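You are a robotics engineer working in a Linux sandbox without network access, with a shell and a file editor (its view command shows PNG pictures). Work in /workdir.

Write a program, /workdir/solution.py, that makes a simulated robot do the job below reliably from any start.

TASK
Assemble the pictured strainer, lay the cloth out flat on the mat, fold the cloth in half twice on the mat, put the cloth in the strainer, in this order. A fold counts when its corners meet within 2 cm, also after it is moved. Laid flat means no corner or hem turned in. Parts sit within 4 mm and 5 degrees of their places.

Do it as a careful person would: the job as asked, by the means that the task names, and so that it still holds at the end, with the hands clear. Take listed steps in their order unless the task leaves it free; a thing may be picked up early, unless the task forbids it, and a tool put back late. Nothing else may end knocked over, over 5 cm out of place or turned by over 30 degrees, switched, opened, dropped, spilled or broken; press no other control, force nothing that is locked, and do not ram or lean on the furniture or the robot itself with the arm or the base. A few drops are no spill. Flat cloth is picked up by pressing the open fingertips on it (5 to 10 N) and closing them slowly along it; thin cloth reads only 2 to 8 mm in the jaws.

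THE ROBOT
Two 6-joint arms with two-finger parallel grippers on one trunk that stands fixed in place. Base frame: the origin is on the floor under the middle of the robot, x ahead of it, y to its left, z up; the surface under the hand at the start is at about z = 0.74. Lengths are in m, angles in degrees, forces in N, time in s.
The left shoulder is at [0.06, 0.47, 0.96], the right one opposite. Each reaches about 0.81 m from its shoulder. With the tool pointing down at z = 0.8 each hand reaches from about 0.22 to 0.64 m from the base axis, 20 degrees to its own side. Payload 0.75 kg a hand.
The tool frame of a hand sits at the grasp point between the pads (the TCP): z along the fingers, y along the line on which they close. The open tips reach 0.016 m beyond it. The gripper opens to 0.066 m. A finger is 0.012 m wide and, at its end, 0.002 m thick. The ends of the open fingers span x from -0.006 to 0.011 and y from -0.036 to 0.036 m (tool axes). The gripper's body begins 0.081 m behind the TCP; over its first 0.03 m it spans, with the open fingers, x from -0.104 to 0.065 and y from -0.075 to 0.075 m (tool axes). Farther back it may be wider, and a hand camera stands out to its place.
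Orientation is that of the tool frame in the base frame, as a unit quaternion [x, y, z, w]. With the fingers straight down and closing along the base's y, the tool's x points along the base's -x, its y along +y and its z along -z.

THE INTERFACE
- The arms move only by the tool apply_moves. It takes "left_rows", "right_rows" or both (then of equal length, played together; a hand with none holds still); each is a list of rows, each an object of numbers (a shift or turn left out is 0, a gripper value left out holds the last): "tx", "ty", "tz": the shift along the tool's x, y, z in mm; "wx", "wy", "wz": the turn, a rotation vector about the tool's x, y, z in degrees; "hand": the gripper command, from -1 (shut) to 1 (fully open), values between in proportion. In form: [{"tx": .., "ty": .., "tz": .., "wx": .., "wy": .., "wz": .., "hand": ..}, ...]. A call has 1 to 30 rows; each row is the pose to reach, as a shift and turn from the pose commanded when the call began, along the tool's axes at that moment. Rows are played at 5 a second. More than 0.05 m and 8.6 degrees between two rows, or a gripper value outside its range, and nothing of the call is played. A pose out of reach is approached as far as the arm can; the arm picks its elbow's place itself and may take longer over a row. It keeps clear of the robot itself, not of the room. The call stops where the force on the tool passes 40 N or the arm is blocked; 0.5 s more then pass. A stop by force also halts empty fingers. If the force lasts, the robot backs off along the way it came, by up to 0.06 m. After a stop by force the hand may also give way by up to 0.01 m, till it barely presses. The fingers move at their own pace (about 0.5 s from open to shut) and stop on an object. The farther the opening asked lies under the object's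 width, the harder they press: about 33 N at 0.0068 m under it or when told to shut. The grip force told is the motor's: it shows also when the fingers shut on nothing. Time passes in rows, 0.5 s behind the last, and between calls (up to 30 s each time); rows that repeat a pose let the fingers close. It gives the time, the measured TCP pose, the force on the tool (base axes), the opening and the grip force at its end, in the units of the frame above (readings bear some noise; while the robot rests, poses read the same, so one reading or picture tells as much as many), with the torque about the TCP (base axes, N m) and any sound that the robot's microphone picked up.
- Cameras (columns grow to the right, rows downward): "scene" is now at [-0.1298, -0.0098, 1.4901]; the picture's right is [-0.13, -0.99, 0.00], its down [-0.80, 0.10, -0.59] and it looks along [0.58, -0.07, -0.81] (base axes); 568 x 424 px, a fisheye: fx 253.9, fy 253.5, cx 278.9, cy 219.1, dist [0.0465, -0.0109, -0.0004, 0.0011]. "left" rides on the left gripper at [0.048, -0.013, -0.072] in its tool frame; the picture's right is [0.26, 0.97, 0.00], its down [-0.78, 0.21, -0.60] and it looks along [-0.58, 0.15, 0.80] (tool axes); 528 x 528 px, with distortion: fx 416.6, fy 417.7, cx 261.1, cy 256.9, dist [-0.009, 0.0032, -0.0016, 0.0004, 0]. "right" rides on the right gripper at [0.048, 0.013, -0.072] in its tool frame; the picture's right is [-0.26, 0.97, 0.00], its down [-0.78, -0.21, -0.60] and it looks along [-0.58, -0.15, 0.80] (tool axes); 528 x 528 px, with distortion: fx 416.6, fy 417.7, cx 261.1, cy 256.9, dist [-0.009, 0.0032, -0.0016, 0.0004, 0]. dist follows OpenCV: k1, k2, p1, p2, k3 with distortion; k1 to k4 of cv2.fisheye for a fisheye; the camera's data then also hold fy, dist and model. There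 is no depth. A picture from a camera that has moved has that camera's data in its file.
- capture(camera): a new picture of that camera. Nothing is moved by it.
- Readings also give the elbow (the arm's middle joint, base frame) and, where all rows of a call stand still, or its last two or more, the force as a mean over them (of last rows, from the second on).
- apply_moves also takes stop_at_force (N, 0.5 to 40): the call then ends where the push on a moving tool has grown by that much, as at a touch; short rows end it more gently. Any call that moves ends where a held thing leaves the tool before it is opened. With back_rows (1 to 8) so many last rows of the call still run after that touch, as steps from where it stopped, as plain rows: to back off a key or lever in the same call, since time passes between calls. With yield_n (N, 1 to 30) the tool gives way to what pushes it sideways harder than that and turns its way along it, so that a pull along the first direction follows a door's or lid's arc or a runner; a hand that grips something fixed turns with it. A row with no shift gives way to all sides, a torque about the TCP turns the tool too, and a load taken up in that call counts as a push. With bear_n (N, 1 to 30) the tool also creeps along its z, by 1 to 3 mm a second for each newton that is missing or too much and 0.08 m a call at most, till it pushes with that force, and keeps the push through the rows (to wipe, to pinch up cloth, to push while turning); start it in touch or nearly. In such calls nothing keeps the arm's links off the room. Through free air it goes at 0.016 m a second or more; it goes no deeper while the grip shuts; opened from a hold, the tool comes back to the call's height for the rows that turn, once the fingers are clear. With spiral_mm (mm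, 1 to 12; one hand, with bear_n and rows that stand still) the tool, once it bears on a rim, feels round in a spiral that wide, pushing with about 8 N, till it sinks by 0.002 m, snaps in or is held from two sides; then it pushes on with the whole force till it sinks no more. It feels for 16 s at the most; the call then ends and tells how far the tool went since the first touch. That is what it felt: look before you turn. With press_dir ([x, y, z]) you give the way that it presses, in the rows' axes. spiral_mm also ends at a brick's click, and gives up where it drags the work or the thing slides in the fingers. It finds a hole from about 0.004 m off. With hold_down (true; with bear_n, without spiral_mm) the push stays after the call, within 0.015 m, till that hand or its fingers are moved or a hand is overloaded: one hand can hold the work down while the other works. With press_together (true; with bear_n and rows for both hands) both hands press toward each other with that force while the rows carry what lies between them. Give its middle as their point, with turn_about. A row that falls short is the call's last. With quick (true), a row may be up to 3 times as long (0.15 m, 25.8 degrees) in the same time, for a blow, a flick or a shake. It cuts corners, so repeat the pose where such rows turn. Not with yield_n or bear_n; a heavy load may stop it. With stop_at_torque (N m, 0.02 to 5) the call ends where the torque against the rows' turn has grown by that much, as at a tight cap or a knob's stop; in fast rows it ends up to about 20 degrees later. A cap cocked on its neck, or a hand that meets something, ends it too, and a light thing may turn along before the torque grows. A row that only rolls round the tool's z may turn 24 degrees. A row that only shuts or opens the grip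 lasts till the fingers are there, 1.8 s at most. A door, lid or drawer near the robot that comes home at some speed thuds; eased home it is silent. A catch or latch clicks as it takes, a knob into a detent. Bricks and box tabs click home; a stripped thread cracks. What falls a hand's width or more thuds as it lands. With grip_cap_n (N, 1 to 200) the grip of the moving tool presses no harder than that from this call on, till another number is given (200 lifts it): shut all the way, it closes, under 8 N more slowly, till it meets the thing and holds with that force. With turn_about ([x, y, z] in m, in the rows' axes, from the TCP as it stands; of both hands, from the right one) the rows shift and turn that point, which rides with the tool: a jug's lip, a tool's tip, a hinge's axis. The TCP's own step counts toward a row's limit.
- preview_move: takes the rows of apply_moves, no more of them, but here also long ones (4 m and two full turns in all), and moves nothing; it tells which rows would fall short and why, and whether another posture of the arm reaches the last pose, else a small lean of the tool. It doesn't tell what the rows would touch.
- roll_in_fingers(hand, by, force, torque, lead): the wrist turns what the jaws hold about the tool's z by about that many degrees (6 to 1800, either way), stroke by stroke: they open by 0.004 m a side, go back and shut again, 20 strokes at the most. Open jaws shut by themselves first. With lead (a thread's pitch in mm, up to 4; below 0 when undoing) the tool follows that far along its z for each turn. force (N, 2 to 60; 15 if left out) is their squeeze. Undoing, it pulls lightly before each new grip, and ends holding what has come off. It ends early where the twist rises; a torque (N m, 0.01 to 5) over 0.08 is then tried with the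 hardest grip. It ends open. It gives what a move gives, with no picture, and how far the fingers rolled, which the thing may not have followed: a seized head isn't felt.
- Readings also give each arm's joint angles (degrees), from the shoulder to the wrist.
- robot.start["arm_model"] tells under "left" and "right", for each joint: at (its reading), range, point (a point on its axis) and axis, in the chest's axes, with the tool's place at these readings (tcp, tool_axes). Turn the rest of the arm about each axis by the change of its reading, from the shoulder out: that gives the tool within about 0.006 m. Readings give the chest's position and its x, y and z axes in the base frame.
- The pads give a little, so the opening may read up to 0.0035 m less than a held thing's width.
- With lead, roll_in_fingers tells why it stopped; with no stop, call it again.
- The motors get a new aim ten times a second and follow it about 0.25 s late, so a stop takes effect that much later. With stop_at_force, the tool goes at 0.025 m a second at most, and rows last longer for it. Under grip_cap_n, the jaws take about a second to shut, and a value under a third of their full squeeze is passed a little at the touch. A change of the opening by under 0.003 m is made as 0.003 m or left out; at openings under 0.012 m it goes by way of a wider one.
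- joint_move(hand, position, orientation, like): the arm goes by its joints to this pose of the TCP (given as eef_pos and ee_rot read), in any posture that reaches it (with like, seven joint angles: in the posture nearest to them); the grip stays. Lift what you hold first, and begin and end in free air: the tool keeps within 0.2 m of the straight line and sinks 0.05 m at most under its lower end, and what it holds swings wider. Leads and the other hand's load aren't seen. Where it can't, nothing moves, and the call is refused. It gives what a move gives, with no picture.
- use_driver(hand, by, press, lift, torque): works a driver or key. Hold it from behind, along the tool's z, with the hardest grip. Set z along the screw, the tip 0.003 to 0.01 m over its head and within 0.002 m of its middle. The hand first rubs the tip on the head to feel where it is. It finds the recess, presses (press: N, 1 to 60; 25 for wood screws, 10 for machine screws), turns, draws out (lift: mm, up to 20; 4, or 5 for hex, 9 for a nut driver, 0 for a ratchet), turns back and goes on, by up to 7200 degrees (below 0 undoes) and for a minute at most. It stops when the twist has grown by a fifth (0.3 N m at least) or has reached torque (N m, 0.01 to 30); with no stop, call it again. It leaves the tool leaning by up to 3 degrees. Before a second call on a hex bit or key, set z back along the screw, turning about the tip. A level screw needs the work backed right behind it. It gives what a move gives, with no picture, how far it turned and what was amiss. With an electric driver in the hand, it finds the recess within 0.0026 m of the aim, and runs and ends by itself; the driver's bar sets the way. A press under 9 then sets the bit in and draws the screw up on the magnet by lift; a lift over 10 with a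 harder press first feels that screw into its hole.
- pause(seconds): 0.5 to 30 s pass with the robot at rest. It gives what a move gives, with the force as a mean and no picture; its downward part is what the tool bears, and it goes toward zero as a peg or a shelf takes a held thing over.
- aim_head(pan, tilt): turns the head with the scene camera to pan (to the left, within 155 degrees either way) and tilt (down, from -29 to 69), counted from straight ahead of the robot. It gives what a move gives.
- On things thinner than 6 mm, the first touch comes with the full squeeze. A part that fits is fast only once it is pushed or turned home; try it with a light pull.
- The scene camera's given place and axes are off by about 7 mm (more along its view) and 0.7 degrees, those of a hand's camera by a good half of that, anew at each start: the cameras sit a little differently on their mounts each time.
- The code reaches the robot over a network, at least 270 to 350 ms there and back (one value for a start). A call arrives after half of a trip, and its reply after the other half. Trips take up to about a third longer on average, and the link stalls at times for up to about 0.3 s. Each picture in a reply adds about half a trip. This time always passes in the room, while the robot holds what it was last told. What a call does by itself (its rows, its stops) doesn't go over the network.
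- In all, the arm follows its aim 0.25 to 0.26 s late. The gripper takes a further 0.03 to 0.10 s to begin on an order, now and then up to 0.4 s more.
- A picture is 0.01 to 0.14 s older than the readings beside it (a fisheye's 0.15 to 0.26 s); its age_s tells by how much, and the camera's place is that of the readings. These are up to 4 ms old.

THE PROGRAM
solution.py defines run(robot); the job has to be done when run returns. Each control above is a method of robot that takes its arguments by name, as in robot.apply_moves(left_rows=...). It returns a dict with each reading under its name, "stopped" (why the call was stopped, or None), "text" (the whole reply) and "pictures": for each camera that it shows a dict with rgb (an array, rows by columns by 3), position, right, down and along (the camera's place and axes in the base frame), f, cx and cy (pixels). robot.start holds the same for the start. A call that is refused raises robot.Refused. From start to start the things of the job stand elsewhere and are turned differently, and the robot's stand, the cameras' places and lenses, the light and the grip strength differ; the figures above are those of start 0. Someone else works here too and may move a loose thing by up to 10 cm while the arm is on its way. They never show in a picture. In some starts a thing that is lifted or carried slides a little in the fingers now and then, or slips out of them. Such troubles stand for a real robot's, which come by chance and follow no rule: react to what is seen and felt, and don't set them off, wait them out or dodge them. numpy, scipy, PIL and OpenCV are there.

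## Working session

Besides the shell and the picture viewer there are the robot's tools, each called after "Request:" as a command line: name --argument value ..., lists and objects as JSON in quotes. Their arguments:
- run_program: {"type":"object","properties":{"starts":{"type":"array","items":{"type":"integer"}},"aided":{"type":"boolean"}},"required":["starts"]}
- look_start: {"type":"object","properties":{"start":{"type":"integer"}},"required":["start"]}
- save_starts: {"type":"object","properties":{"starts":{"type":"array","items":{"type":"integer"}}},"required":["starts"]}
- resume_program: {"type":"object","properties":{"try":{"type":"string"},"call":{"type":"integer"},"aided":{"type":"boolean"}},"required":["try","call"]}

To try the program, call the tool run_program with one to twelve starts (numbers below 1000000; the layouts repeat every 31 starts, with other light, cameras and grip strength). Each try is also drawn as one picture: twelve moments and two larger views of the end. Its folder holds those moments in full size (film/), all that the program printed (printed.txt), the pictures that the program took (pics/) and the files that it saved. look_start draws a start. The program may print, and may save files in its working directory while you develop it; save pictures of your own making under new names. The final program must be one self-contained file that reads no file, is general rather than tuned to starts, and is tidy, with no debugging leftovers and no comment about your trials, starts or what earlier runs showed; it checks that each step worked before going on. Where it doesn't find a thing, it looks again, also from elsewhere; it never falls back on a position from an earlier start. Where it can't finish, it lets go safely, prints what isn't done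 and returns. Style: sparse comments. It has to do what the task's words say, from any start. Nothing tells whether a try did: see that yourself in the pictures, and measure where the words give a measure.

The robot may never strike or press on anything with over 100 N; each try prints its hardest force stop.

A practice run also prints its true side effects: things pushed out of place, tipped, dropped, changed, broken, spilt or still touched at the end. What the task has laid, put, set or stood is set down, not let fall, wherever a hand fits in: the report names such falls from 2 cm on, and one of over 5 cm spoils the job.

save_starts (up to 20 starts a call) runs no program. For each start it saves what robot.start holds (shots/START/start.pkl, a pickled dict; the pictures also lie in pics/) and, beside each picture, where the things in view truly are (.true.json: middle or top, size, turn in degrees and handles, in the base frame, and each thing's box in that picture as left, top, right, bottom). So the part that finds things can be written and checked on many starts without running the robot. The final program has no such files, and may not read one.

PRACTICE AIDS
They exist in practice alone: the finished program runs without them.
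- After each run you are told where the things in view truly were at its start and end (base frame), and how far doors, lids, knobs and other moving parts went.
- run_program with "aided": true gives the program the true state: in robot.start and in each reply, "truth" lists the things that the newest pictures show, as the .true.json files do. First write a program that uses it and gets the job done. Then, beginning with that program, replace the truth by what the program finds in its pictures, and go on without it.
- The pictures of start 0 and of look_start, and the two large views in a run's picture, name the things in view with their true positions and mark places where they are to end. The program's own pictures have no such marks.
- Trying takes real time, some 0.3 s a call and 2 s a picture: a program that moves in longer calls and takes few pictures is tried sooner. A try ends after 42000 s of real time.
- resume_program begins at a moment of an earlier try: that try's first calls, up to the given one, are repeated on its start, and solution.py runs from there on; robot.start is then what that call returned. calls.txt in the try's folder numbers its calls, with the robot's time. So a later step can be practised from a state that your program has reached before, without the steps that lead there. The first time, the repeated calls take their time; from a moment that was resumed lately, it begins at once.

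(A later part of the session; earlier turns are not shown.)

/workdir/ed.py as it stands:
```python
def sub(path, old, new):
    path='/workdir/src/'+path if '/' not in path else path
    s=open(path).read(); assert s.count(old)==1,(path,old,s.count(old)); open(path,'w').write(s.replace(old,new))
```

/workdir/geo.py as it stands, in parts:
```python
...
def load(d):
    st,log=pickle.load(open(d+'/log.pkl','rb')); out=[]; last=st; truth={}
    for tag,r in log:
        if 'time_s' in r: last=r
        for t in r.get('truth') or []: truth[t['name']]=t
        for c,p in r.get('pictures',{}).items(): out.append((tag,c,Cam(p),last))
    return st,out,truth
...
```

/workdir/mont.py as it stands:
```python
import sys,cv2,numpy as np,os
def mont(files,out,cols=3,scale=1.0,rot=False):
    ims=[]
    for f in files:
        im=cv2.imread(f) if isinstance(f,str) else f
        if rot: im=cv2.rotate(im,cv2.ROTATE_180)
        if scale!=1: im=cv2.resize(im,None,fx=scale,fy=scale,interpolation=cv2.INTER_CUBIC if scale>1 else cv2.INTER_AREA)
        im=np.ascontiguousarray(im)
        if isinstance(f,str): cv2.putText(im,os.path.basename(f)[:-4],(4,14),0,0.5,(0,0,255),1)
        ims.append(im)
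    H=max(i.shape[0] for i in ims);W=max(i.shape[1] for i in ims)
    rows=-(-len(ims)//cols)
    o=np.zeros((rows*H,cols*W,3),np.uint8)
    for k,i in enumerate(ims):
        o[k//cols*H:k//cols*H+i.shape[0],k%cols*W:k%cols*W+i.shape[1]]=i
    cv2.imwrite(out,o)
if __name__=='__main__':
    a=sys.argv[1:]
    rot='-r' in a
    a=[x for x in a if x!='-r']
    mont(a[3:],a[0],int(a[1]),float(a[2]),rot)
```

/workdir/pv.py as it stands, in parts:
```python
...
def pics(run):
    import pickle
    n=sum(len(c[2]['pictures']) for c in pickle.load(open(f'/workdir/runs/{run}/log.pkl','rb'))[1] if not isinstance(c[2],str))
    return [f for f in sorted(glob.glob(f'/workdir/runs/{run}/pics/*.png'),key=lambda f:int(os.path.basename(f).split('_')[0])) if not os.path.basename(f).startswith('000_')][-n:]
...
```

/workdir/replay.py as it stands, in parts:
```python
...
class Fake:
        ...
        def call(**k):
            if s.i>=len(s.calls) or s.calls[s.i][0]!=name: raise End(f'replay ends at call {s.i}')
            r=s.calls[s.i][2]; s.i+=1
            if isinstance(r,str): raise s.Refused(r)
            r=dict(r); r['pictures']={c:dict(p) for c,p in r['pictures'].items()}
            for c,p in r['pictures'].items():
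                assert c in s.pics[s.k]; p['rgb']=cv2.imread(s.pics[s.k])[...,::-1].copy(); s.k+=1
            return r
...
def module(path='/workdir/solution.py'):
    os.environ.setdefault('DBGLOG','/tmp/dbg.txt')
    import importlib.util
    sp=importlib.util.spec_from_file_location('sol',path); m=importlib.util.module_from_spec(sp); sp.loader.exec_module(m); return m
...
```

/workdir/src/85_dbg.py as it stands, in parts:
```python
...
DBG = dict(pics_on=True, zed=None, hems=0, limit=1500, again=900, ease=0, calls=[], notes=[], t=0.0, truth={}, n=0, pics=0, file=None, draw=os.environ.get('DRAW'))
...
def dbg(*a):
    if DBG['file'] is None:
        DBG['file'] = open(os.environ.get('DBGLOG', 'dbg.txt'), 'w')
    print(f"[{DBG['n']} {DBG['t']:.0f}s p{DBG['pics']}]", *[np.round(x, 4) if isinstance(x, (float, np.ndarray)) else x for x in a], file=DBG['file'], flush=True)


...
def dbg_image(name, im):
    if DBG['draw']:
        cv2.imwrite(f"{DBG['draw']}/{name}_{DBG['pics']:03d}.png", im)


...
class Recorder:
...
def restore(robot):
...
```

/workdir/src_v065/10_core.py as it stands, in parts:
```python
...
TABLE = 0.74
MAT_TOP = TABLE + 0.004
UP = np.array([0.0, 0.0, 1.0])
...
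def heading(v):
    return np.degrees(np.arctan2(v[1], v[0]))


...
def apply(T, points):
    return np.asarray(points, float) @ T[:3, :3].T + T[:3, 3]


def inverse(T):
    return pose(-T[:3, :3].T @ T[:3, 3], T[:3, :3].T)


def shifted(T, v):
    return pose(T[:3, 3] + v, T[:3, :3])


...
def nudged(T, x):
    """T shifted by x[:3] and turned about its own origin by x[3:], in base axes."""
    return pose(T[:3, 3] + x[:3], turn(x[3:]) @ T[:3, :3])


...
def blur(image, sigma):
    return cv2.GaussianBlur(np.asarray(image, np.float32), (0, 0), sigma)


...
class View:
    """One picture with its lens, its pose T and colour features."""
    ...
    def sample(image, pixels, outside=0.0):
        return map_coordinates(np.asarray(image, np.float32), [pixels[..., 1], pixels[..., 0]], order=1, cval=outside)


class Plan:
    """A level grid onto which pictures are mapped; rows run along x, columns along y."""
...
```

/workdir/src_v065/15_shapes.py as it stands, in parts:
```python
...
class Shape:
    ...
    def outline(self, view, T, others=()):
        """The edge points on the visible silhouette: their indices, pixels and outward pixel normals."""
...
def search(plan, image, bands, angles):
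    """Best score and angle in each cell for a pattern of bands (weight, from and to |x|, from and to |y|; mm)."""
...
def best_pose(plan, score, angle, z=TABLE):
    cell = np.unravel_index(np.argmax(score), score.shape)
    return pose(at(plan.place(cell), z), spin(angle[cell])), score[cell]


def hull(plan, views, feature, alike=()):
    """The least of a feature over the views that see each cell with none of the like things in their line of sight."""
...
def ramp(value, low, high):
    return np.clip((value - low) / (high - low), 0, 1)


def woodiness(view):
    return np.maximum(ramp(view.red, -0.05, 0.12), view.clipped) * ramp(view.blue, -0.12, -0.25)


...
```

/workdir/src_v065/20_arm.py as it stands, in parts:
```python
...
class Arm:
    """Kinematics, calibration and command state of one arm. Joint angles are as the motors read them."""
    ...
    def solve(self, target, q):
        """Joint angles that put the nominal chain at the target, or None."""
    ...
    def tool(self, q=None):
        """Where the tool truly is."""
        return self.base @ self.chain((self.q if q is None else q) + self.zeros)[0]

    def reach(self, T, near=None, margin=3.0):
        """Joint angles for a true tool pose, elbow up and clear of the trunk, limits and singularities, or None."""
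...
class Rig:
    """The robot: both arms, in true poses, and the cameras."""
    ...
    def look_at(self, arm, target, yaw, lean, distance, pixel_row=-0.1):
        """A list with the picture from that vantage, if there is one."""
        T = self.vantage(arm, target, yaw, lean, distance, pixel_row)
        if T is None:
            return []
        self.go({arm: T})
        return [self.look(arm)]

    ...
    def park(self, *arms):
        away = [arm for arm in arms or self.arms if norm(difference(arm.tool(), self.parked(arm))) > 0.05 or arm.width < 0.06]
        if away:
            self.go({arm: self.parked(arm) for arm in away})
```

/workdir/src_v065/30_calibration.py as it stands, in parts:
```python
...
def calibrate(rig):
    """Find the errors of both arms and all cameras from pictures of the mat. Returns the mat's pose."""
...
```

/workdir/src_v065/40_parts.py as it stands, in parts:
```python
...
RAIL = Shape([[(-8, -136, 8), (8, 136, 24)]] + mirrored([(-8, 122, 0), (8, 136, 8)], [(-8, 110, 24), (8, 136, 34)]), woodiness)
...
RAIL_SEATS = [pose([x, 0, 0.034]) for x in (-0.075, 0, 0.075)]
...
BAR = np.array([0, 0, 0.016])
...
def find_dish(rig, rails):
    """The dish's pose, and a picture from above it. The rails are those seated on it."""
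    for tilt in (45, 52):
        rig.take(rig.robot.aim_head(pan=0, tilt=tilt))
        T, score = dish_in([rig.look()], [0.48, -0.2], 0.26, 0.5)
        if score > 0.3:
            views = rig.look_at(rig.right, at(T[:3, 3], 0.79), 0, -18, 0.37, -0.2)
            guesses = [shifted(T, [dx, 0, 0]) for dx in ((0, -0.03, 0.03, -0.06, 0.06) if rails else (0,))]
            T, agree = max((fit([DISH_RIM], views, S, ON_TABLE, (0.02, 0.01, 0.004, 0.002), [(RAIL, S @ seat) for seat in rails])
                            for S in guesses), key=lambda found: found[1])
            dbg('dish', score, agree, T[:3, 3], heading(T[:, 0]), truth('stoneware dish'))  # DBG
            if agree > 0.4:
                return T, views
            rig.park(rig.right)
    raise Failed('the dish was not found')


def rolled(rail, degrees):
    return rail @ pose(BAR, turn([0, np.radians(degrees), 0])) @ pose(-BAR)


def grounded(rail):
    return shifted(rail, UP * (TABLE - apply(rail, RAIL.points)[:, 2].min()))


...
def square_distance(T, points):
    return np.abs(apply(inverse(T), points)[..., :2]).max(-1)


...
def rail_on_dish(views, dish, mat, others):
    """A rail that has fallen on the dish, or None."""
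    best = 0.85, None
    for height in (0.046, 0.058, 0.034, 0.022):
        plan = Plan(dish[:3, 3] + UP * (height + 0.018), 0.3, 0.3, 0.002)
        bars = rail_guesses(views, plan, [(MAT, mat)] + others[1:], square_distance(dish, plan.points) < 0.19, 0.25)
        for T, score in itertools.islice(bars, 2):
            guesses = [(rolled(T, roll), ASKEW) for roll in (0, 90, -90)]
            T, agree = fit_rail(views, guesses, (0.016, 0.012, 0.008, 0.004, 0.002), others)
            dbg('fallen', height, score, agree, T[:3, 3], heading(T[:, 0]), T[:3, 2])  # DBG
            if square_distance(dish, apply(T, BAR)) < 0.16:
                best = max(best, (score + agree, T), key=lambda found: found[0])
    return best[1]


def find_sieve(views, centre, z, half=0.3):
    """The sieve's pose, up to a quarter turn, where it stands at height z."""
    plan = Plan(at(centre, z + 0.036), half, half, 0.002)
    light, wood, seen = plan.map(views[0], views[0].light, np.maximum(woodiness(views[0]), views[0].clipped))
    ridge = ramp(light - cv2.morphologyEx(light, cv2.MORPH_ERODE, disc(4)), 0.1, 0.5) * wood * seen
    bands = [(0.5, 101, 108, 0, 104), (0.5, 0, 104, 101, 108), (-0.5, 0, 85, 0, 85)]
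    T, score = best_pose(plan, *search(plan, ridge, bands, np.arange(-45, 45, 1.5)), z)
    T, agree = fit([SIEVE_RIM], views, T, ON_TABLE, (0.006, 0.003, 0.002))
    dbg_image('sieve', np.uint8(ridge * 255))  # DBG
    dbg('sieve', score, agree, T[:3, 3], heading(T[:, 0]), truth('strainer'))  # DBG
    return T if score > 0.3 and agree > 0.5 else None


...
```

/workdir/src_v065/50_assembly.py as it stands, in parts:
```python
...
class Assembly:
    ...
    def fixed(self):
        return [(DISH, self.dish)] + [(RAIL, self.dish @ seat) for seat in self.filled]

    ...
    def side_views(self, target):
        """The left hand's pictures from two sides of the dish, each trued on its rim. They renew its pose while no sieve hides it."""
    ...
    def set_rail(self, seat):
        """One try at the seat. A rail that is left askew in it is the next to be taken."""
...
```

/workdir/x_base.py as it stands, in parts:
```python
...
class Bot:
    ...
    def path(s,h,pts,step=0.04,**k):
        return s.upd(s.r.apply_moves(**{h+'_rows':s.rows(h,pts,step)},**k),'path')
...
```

```bash
cd /workdir && tail -30 runs/067_start186/dbg.txt | cut -c1-250; cat sv.py; cat replay.py
```

```text
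[29 391s p13] calib 0.003 14 0.1699 1.4375
[29 391s p13] calib 0.06 0 0.4496 3.1199
[29 391s p13] calib 0.04 0 0.3356 3.0339
[29 391s p13] calib 0.025 0 0.2521 2.2427
[29 391s p13] calib 0.012 0 0.1215 0.3998
[29 391s p13] calib 0.006 30 0.2169 0.9747
[29 391s p13] calib 0.004 30 0.1805 0.9083
[29 391s p13] calib 0.003 16 0.1488 1.0178
[29 391s p13] errors [ 0.0907  0.0027  0.0642 -0.1266 -0.1118  0.2936 -0.4404 -0.2125 -0.2228 -0.5728 -1.1231 -0.2363 -0.0751  0.0493 -0.0706 -0.0668 -0.1179 -0.0358 -0.2392  0.7969  0.3264  4.555   1.5053 -0.222
 -0.3299 -0.9367 -0.4687 -0.4978 -0.4906 -0.3969 -0.5737  0.8374 -3.7281  0.4983 -2.1929 -0.2456  0.2033 -0.8479 -0.4012 -1.2276  0.394   0.0026 -0.1256 -0.5595  0.2944] [ 0.4612 -0.0518  0.744 ]
[40 423s p17] STOPPED left hand out of reach, approached as far as the arm can: row 1 (row 1: the arm would meet the robot's body; short by 0.041 m and 2.0 degrees)
[41 424s p17] STOPPED left hand out of reach, approached as far as the arm can: row 1 (row 1: the arm would meet the robot's body; short by 0.026 m and 0.0 degrees)
[44 428s p17] STOPPED left hand out of reach, approached as far as the arm can: row 1 (row 1: the arm would meet the robot's body; short by 0.041 m and 2.0 degrees)
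[48 432s p17] STOPPED left hand out of reach, approached as far as the arm can: row 1 (row 1: the arm would meet the robot's body; short by 0.024 m and 1.0 degrees)
[49 434s p17] STOPPED left hand out of reach, approached as far as the arm can: row 2 (row 2: the arm would meet the robot's body; short by 0.027 m and 0.0 degrees)
[50 435s p17] Traceback (most recent call last):
  File "solution.py", line 2841, in run
    fn(Recorder(robot))
    ~~^^^^^^^^^^^^^^^^^
  File "solution.py", line 3020, in run
    views += rig.look_at(rig.left, mat[:3, 3] - [0.05, 0.03, 0], yaw, lean, 0.42, -0.2)
             ~~~~~~~~~~~^^^^^^^^^^^^^^^^^^^^^^^^^^^^^^^^^^^^^^^^^^^^^^^^^^^^^^^^^^^^^^^
  File "solution.py", line 565, in look_at
    self.go({arm: T})
    ~~~~~~~^^^^^^^^^^
  File "solution.py", line 701, in go
    raise Failed('the hands are in each other\'s way')
<run_path>.Failed: the hands are in each other's way

[50 435s p17] cpu 6.7996
"""Offline access to the Sights of a run: sights(run) -> list of (pic index, views, centre, true corners)"""
import replay,pickle,numpy as np,cv2,sys,os
from pv import pics
m=replay.module()
def load(run):
    start,calls,notes=pickle.load(open(f'/workdir/runs/{run}/log.pkl','rb'))
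    P=pics(run); metas=[(c,p) for call in calls if not isinstance(call[2],str) for c,p in call[2]['pictures'].items()]
    N={k['index']:k for t,n,k in notes if t=='view'}
    def raw(i):
        p=dict(metas[i-1][1]); p['rgb']=cv2.imread(P[i-1])[...,::-1].copy(); return p
    cache=f'/workdir/runs/{run}/cal.pkl'
    for t,n,k in notes:
        if t=='cal': pickle.dump((k['mat'],k['cams'],k['true_mat']),open(cache,'wb'))
    if not os.path.exists(cache):
        dbg=m.dbg; m.dbg=lambda *a:None; m.DBG['pics']=0
        rec=m.Recorder(replay.Fake('/workdir/runs/'+run)); rig=m.Rig(rec); mat=m.calibrate(rig); m.dbg=dbg
        pickle.dump((mat,{a.name:(a.balance,a.fingers) for a in rig.arms}|{'scene':(rig.scene_balance,None)},np.array(m.truth('mat')[0]['top']) if m.truth('mat') else None),open(cache,'wb'))
    mat,cams,true_mat=pickle.load(open(cache,'rb'))
    def get(i):
        v=m.View(raw(i),*cams[metas[i-1][0]]); v.T=N[i]['T']; v.index=i; v.name=metas[i-1][0]; return v
    out=[]
    for t,n,k in notes:
        if t=='sight':
            c=m.apply(mat,np.array(k['cloth'][0]['own_corners'])-true_mat) if k['cloth'] else None
            out.append((k['views'][-1] if k['views'] else 0,k['views'],k['centre'],c))
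    return mat,get,out
def mosaic(views,plan):
    best=np.zeros(plan.shape); im=np.zeros(plan.shape+(3,),np.float32)
    for v in views:
        rgb,dark,seen=plan.map(v,v.rgb,v.dark); q=seen*(dark<0.5)*(v.eye[2]-plan.z)/m.norm(plan.points-v.eye)**2
        if not best.any(): q=q*10
        im[q>best]=rgb[q>best]; best=np.maximum(best,q)
    return np.ascontiguousarray(np.uint8(np.clip(im,0,255))[...,::-1])
def draw(views,centre,c,label,half=0.22,extra=None):
    plan=m.Plan(m.at(centre,m.MAT_TOP),half,half,0.001); im=mosaic(views,plan)
    pt=lambda p:tuple(int(x) for x in np.round(plan.cell(p))[::-1])
    if extra: extra(im,pt)
    im=np.ascontiguousarray(im[::-1,::-1]); pt2=lambda p:tuple(plan.shape[0]-1-x for x in pt(p))
    if c is not None:
        for k,p in enumerate(c): cv2.circle(im,pt2(p),3,(255,0,0),-1); cv2.putText(im,str(k),tuple(np.add(pt2(p),4)),0,0.5,(255,0,0),2)
    cv2.putText(im,label,(4,20),0,0.7,(0,0,255),2); return im
if __name__=='__main__':
    from mont import mont
    ims=[]
    for spec in sys.argv[3:]:
        run,idx=spec.split(':'); mat,get,S=load(run)
        for k in (range(len(S)) if idx=='*' else map(int,idx.split(','))):
            if k<len(S):
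                i,vs,centre,c=S[k]; ims.append(draw([get(j) for j in vs],centre if c is None else (c.max(0)+c.min(0))/2,c,f'{run[4:].replace("start","s")} #{k} p{i}'))
    mont(ims,'/workdir/v/a.png',int(sys.argv[1]),float(sys.argv[2]))
"""replay.py RUN_DIR [draw]: runs solution.py on the logged replies of a try"""
import sys,os,pickle,glob,cv2,numpy as np,runpy,shutil
class End(BaseException): pass
class Fake:
    class Refused(Exception): pass
    def __init__(s,d):
        s.start,s.calls,s.notes=pickle.load(open(d+'/log.pkl','rb')); s.i=0
        s.pics=[f for f in sorted(glob.glob(d+'/pics/*.png'),key=lambda f:int(os.path.basename(f).split('_')[0])) if not os.path.basename(f).startswith('000_')]
        n=sum(len(c[2]['pictures']) for c in s.calls if not isinstance(c[2],str)); s.pics=s.pics[len(s.pics)-n:]; s.k=0
    def __getattr__(s,name):
        def call(**k):
            if s.i>=len(s.calls) or s.calls[s.i][0]!=name: raise End(f'replay ends at call {s.i}')
            r=s.calls[s.i][2]; s.i+=1
            if isinstance(r,str): raise s.Refused(r)
            r=dict(r); r['pictures']={c:dict(p) for c,p in r['pictures'].items()}
            for c,p in r['pictures'].items():
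                assert c in s.pics[s.k]; p['rgb']=cv2.imread(s.pics[s.k])[...,::-1].copy(); s.k+=1
            return r
        return call
def module(path='/workdir/solution.py'):
    os.environ.setdefault('DBGLOG','/tmp/dbg.txt')
    import importlib.util
    sp=importlib.util.spec_from_file_location('sol',path); m=importlib.util.module_from_spec(sp); sp.loader.exec_module(m); return m
if __name__=='__main__':
    if len(sys.argv)>2:
        shutil.rmtree('/workdir/draw',ignore_errors=True); os.makedirs('/workdir/draw'); os.environ['DRAW']='/workdir/draw'
    try: module().run(Fake(sys.argv[1]))
    except End as e: print(e)
```

```bash
cd /workdir && cat > an85.py <<'E'
import replay,pickle,numpy as np,cv2,os,sys
from pv import pics
m=replay.module(); m.dbg=lambda *a:None
if not os.path.exists('state/186.pkl'):
    rec=m.Recorder(replay.Fake('/workdir/runs/065_start186')); rig=m.Rig(rec); mat=m.calibrate(rig)
    pickle.dump((0, dict(start=0, scene=(rig.scene_error, rig.scene_balance), arms={a.name: dict(a.__dict__) for a in rig.arms}, mat=mat, sieve=None, truth=m.DBG['truth'])), open('state/186.pkl','wb'))
st=pickle.load(open('state/186.pkl','rb'))[1]; mat=st['mat']
arm=m.Arm.__new__(m.Arm); arm.__dict__.update(st['arms']['right'])
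run='067_start186'
start,calls,notes=pickle.load(open(f'/workdir/runs/{run}/log.pkl','rb'))
P=pics(run); metas=[(c,p) for call in calls if not isinstance(call[2],str) for c,p in call[2]['pictures'].items()]
def get(i):
    p=dict(metas[i-1][1]); p['rgb']=cv2.imread(P[i-1])[...,::-1].copy()
    v=m.View(p,arm.balance,arm.fingers); q=arm.reach(v.given@m.inverse(arm.given_mount),margin=-5); q=arm.solve(v.given@m.inverse(arm.given_mount),q); v.T=arm.tool(q)@arm.mount; v.index=i; return v
R=[i+1 for i,(c,p) in enumerate(metas) if c=='right']
if __name__=='__main__':
    print(R,len(metas))
    ims=[]
    for i in R[-4:]:
        v=get(i); ims.append(np.vstack([v.raw[...,::-1],cv2.cvtColor(np.uint8(np.clip((v.light+v.blue-3.6)*200,0,255)),cv2.COLOR_GRAY2BGR)]))
    cv2.imwrite('v/a.png',cv2.resize(np.hstack(ims),None,fx=.8,fy=.8,interpolation=cv2.INTER_AREA))
E
python3 an85.py
```

```text
[2, 7, 8, 9, 10, 11, 12, 13, 14, 15, 16, 17] 17
```

View /workdir/v/a.png

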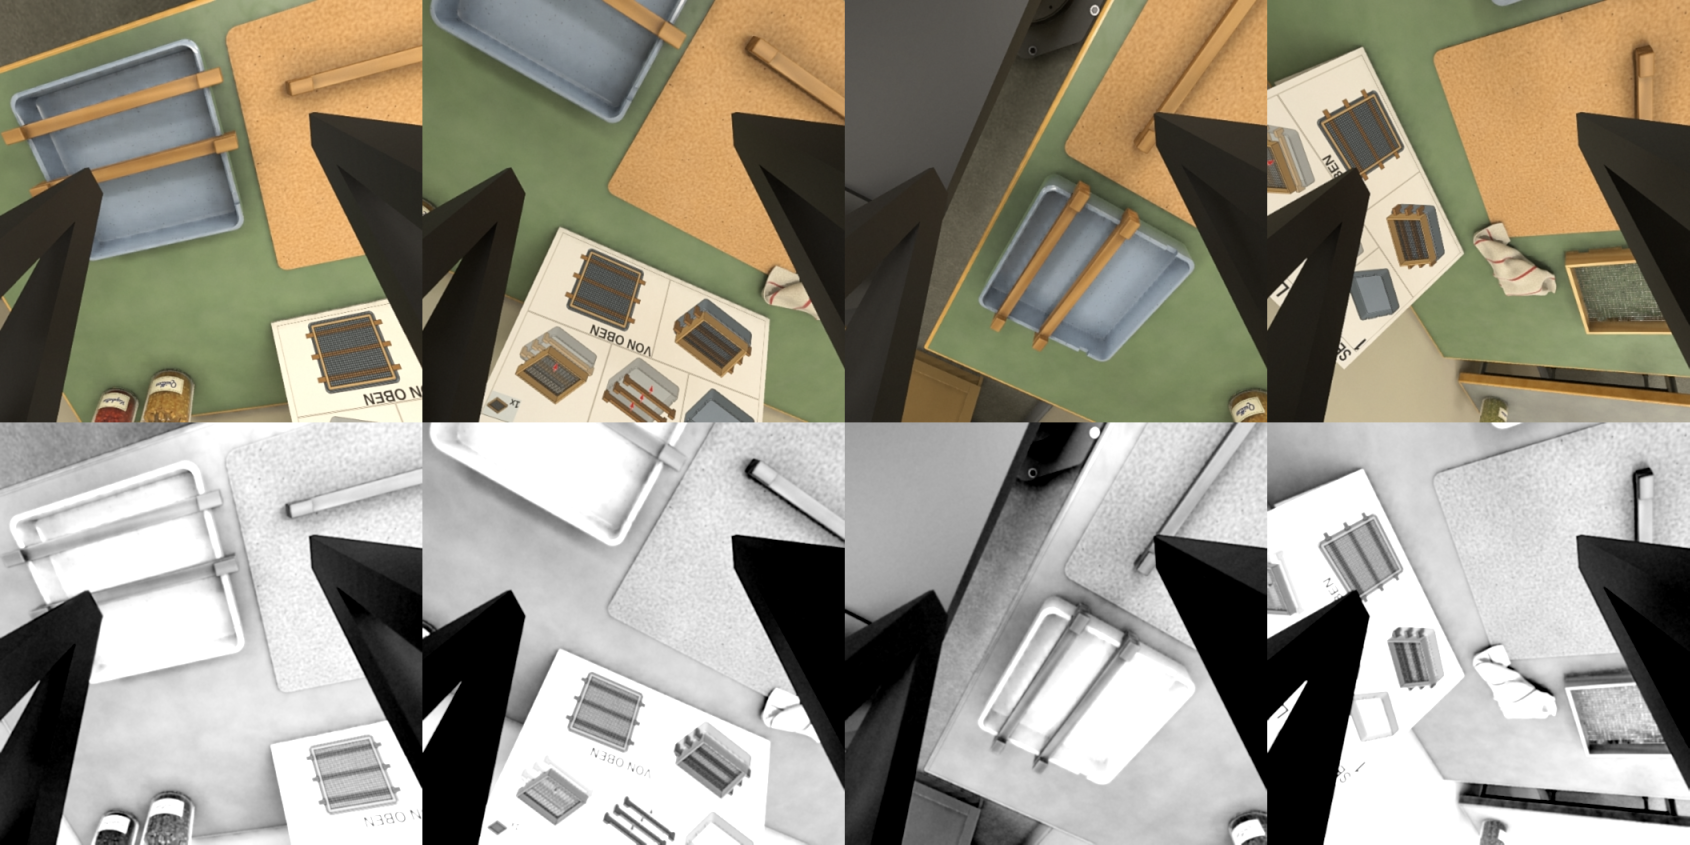

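```bash
cd /workdir && cat > an86.py <<'E'
from an85 import *
ims=[]
for i in (R[-4],R[-3],R[-2],R[2],R[4]):
    p=dict(metas[i-1][1]); p['rgb']=cv2.imread(P[i-1])[...,::-1].copy(); v=m.View(p,arm.balance,arm.fingers)
    g=np.float32(v.light)
    e=np.log(m.blur(cv2.cornerMinEigenVal(g,5),1)+1e-12); wood=(m.woodiness(v)>0.9)&~v.hidden
    e-=np.median(e[wood])
    ims.append(np.vstack([v.raw[...,::-1],cv2.cvtColor(np.uint8(m.ramp(e,0,-2)*m.woodiness(v)*255),cv2.COLOR_GRAY2BGR)]))
cv2.imwrite('v/a.png',cv2.resize(np.hstack(ims),None,fx=.7,fy=.7,interpolation=cv2.INTER_AREA))
E
python3 an86.py
```

```text
(no output)
```

View /workdir/v/a.png

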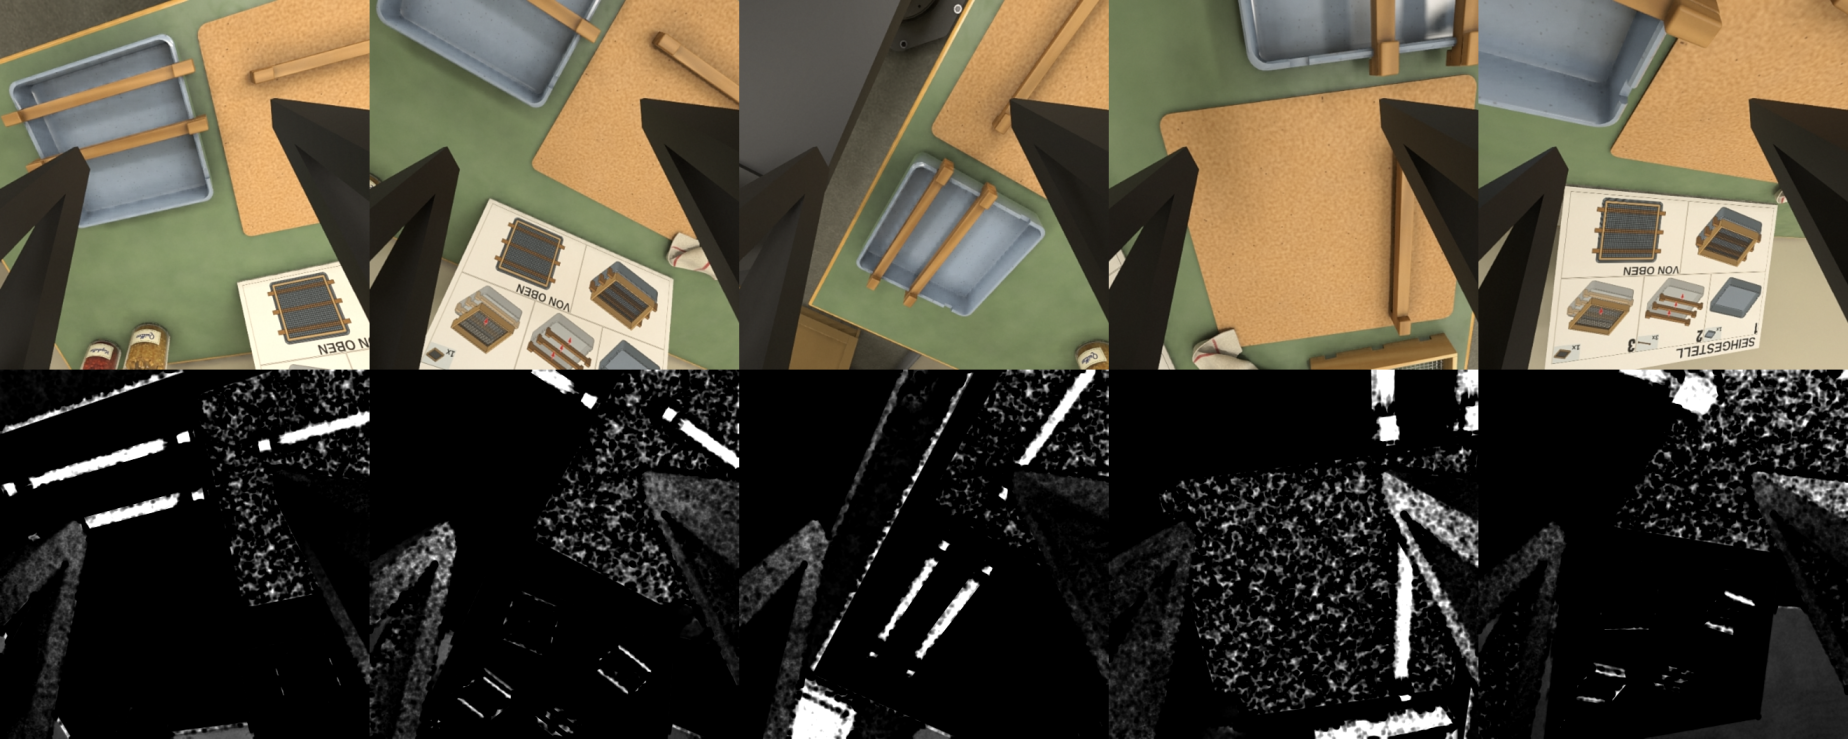

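```bash
cd /workdir && python3 - <<'E'
from ed import sub
sub('40_parts.py','''def find_sieve(views''','''def smoothness(view):
    wood = woodiness(view) * ~view.hidden
    grain = np.log(blur(cv2.cornerMinEigenVal(view.light, 5), 1) + 1e-9)
    return wood * ramp(grain - np.average(grain, weights=wood + 1e-9), -0.4, -1.6)


def rail_on_mat(views, mat):
    """A rail that has fallen on the mat, or None. It has the mat's colour, but not its grain."""
    def contrast(T):
        outlines = [(view, *RAIL.outline(view, T)[1:]) for view in views]
        steps = [view.sample(view.light, pixels + normals) - view.sample(view.light, pixels - normals) for view, pixels, normals in outlines]
        return np.minimum(np.abs(np.concatenate(steps)), 0.12).mean()

    plan = Plan(mat[:3, 3] + UP * 0.02, 0.18, 0.18, 0.002)
    bands = [(1, 0, 5, 0, 100), (-1, 18, 26, 0, 100)]
    T, score = best_pose(plan, *search(plan, hull(plan, views, smoothness), bands, np.arange(-90, 90)))
    dbg_image('onmat', np.uint8(hull(plan, views, smoothness) * 255)); dbg('on mat', score, T[:3, 3], heading(T[:, 0]))  # DBG
    if score < 0.45:
        return None
    rails = [shifted(grounded(rolled(T, roll)), UP * (MAT_TOP - TABLE)) for roll in (0, 90, -90)]
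    for step in 2 * [np.r_[T[:3, 0] * 0.001, 0, 0, 0], np.r_[0, 0, 0, UP * 0.004], np.r_[T[:3, 1] * 0.002, 0, 0, 0]]:
        rails = [max((nudged(rail, k * step) for k in range(-8, 9)), key=contrast) for rail in rails]
    dbg('rolls', [(contrast(rail), apply(rail, BAR), heading(rail[:, 1])) for rail in rails])  # DBG
    return max(rails, key=contrast)


def find_sieve(views''')
sub('40_parts.py',"if square_distance(dish, apply(T, BAR)) < 0.16:","if square_distance(dish, apply(T, BAR)) < 0.16 and apply(T, BAR)[0] > 0.26:")
sub('50_assembly.py','''            rig.park(rig.right)
            views = views[:1] + self.side_views(self.dish[:3, 3] + UP * 0.05)
            fallen = rail_on_dish(views, self.dish, self.mat, self.fixed() + [(RAIL, T) for T in self.loose])
''','''            over_mat = (rig.look_at(rig.right, self.mat[:3, 3] - [0.05, 0, 0], yaw, lean, 0.34, -0.2) for yaw, lean in ((10, -15), (80, -15)))
            fallen = rail_on_mat(sum(over_mat, []), self.mat)
            if fallen is None:
                rig.park(rig.right)
                views = views[:1] + self.side_views(self.dish[:3, 3] + UP * 0.05)
                fallen = rail_on_dish(views, self.dish, self.mat, self.fixed() + [(RAIL, T) for T in self.loose])
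''')
E
cat > exp/m1.py <<'E'


def run(robot):
    rig, mat, _ = restore(robot)
    work = Assembly(rig, mat)
    work.filled = RAIL_SEATS[:2]
    print(work.set_rail(RAIL_SEATS[2]))
E
python3 build.py exp/m1.py 065_start186:192
```

```text
(no output)
```

Request:
resume_program --try "065_start186" --call 192 --aided true

```text
start 186: the program ran to its end; ended at 408 s after 41 calls; force stops 0; side effects: none; picture: runs/068_start186/film.png
truly, at the start (base frame, m): bearer rail middle [0.568, -0.399, 0.757], turned -91.0 degrees; bearer rail middle [0.756, -0.447, 0.757], turned -93.0 degrees; bearer rail middle [0.659, -0.173, 0.757], turned -86.0 degrees; strainer middle [0.387, 0.274, 0.758], turned -86.0 degrees; cloth middle [0.605, 0.208, 0.757], its own corners [[0.647, 0.301, 0.741], [0.632, 0.202, 0.741], [0.604, 0.084, 0.748], [0.618, 0.283, 0.747]], 27% lying open; mat top [0.453, -0.05, 0.744], turned 90.0 degrees; strain sieve top [0.387, 0.274, 0.751], turned -86.0 degrees
truly, at the end (base frame, m): bearer rail middle [0.323, -0.374, 0.791], turned -90.0 degrees; bearer rail middle [0.474, -0.376, 0.791], turned -90.0 degrees; bearer rail middle [0.398, -0.375, 0.791], turned -90.0 degrees; strainer middle [0.387, 0.274, 0.758], turned -86.0 degrees; cloth middle [0.605, 0.208, 0.757], its own corners [[0.647, 0.301, 0.741], [0.632, 0.202, 0.741], [0.604, 0.084, 0.748], [0.618, 0.283, 0.747]], 27% lying open; mat top [0.453, -0.05, 0.744], turned 90.0 degrees; strain sieve top [0.387, 0.274, 0.751], turned -86.0 degrees; stoneware dish middle [0.398, -0.375, 0.765], turned -90.0 degrees; dried quince jar middle [0.834, -0.472, 0.805], turned -99.0 degrees; leaflet middle [0.813, -0.045, 0.873], turned -88.0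 degrees
True
```

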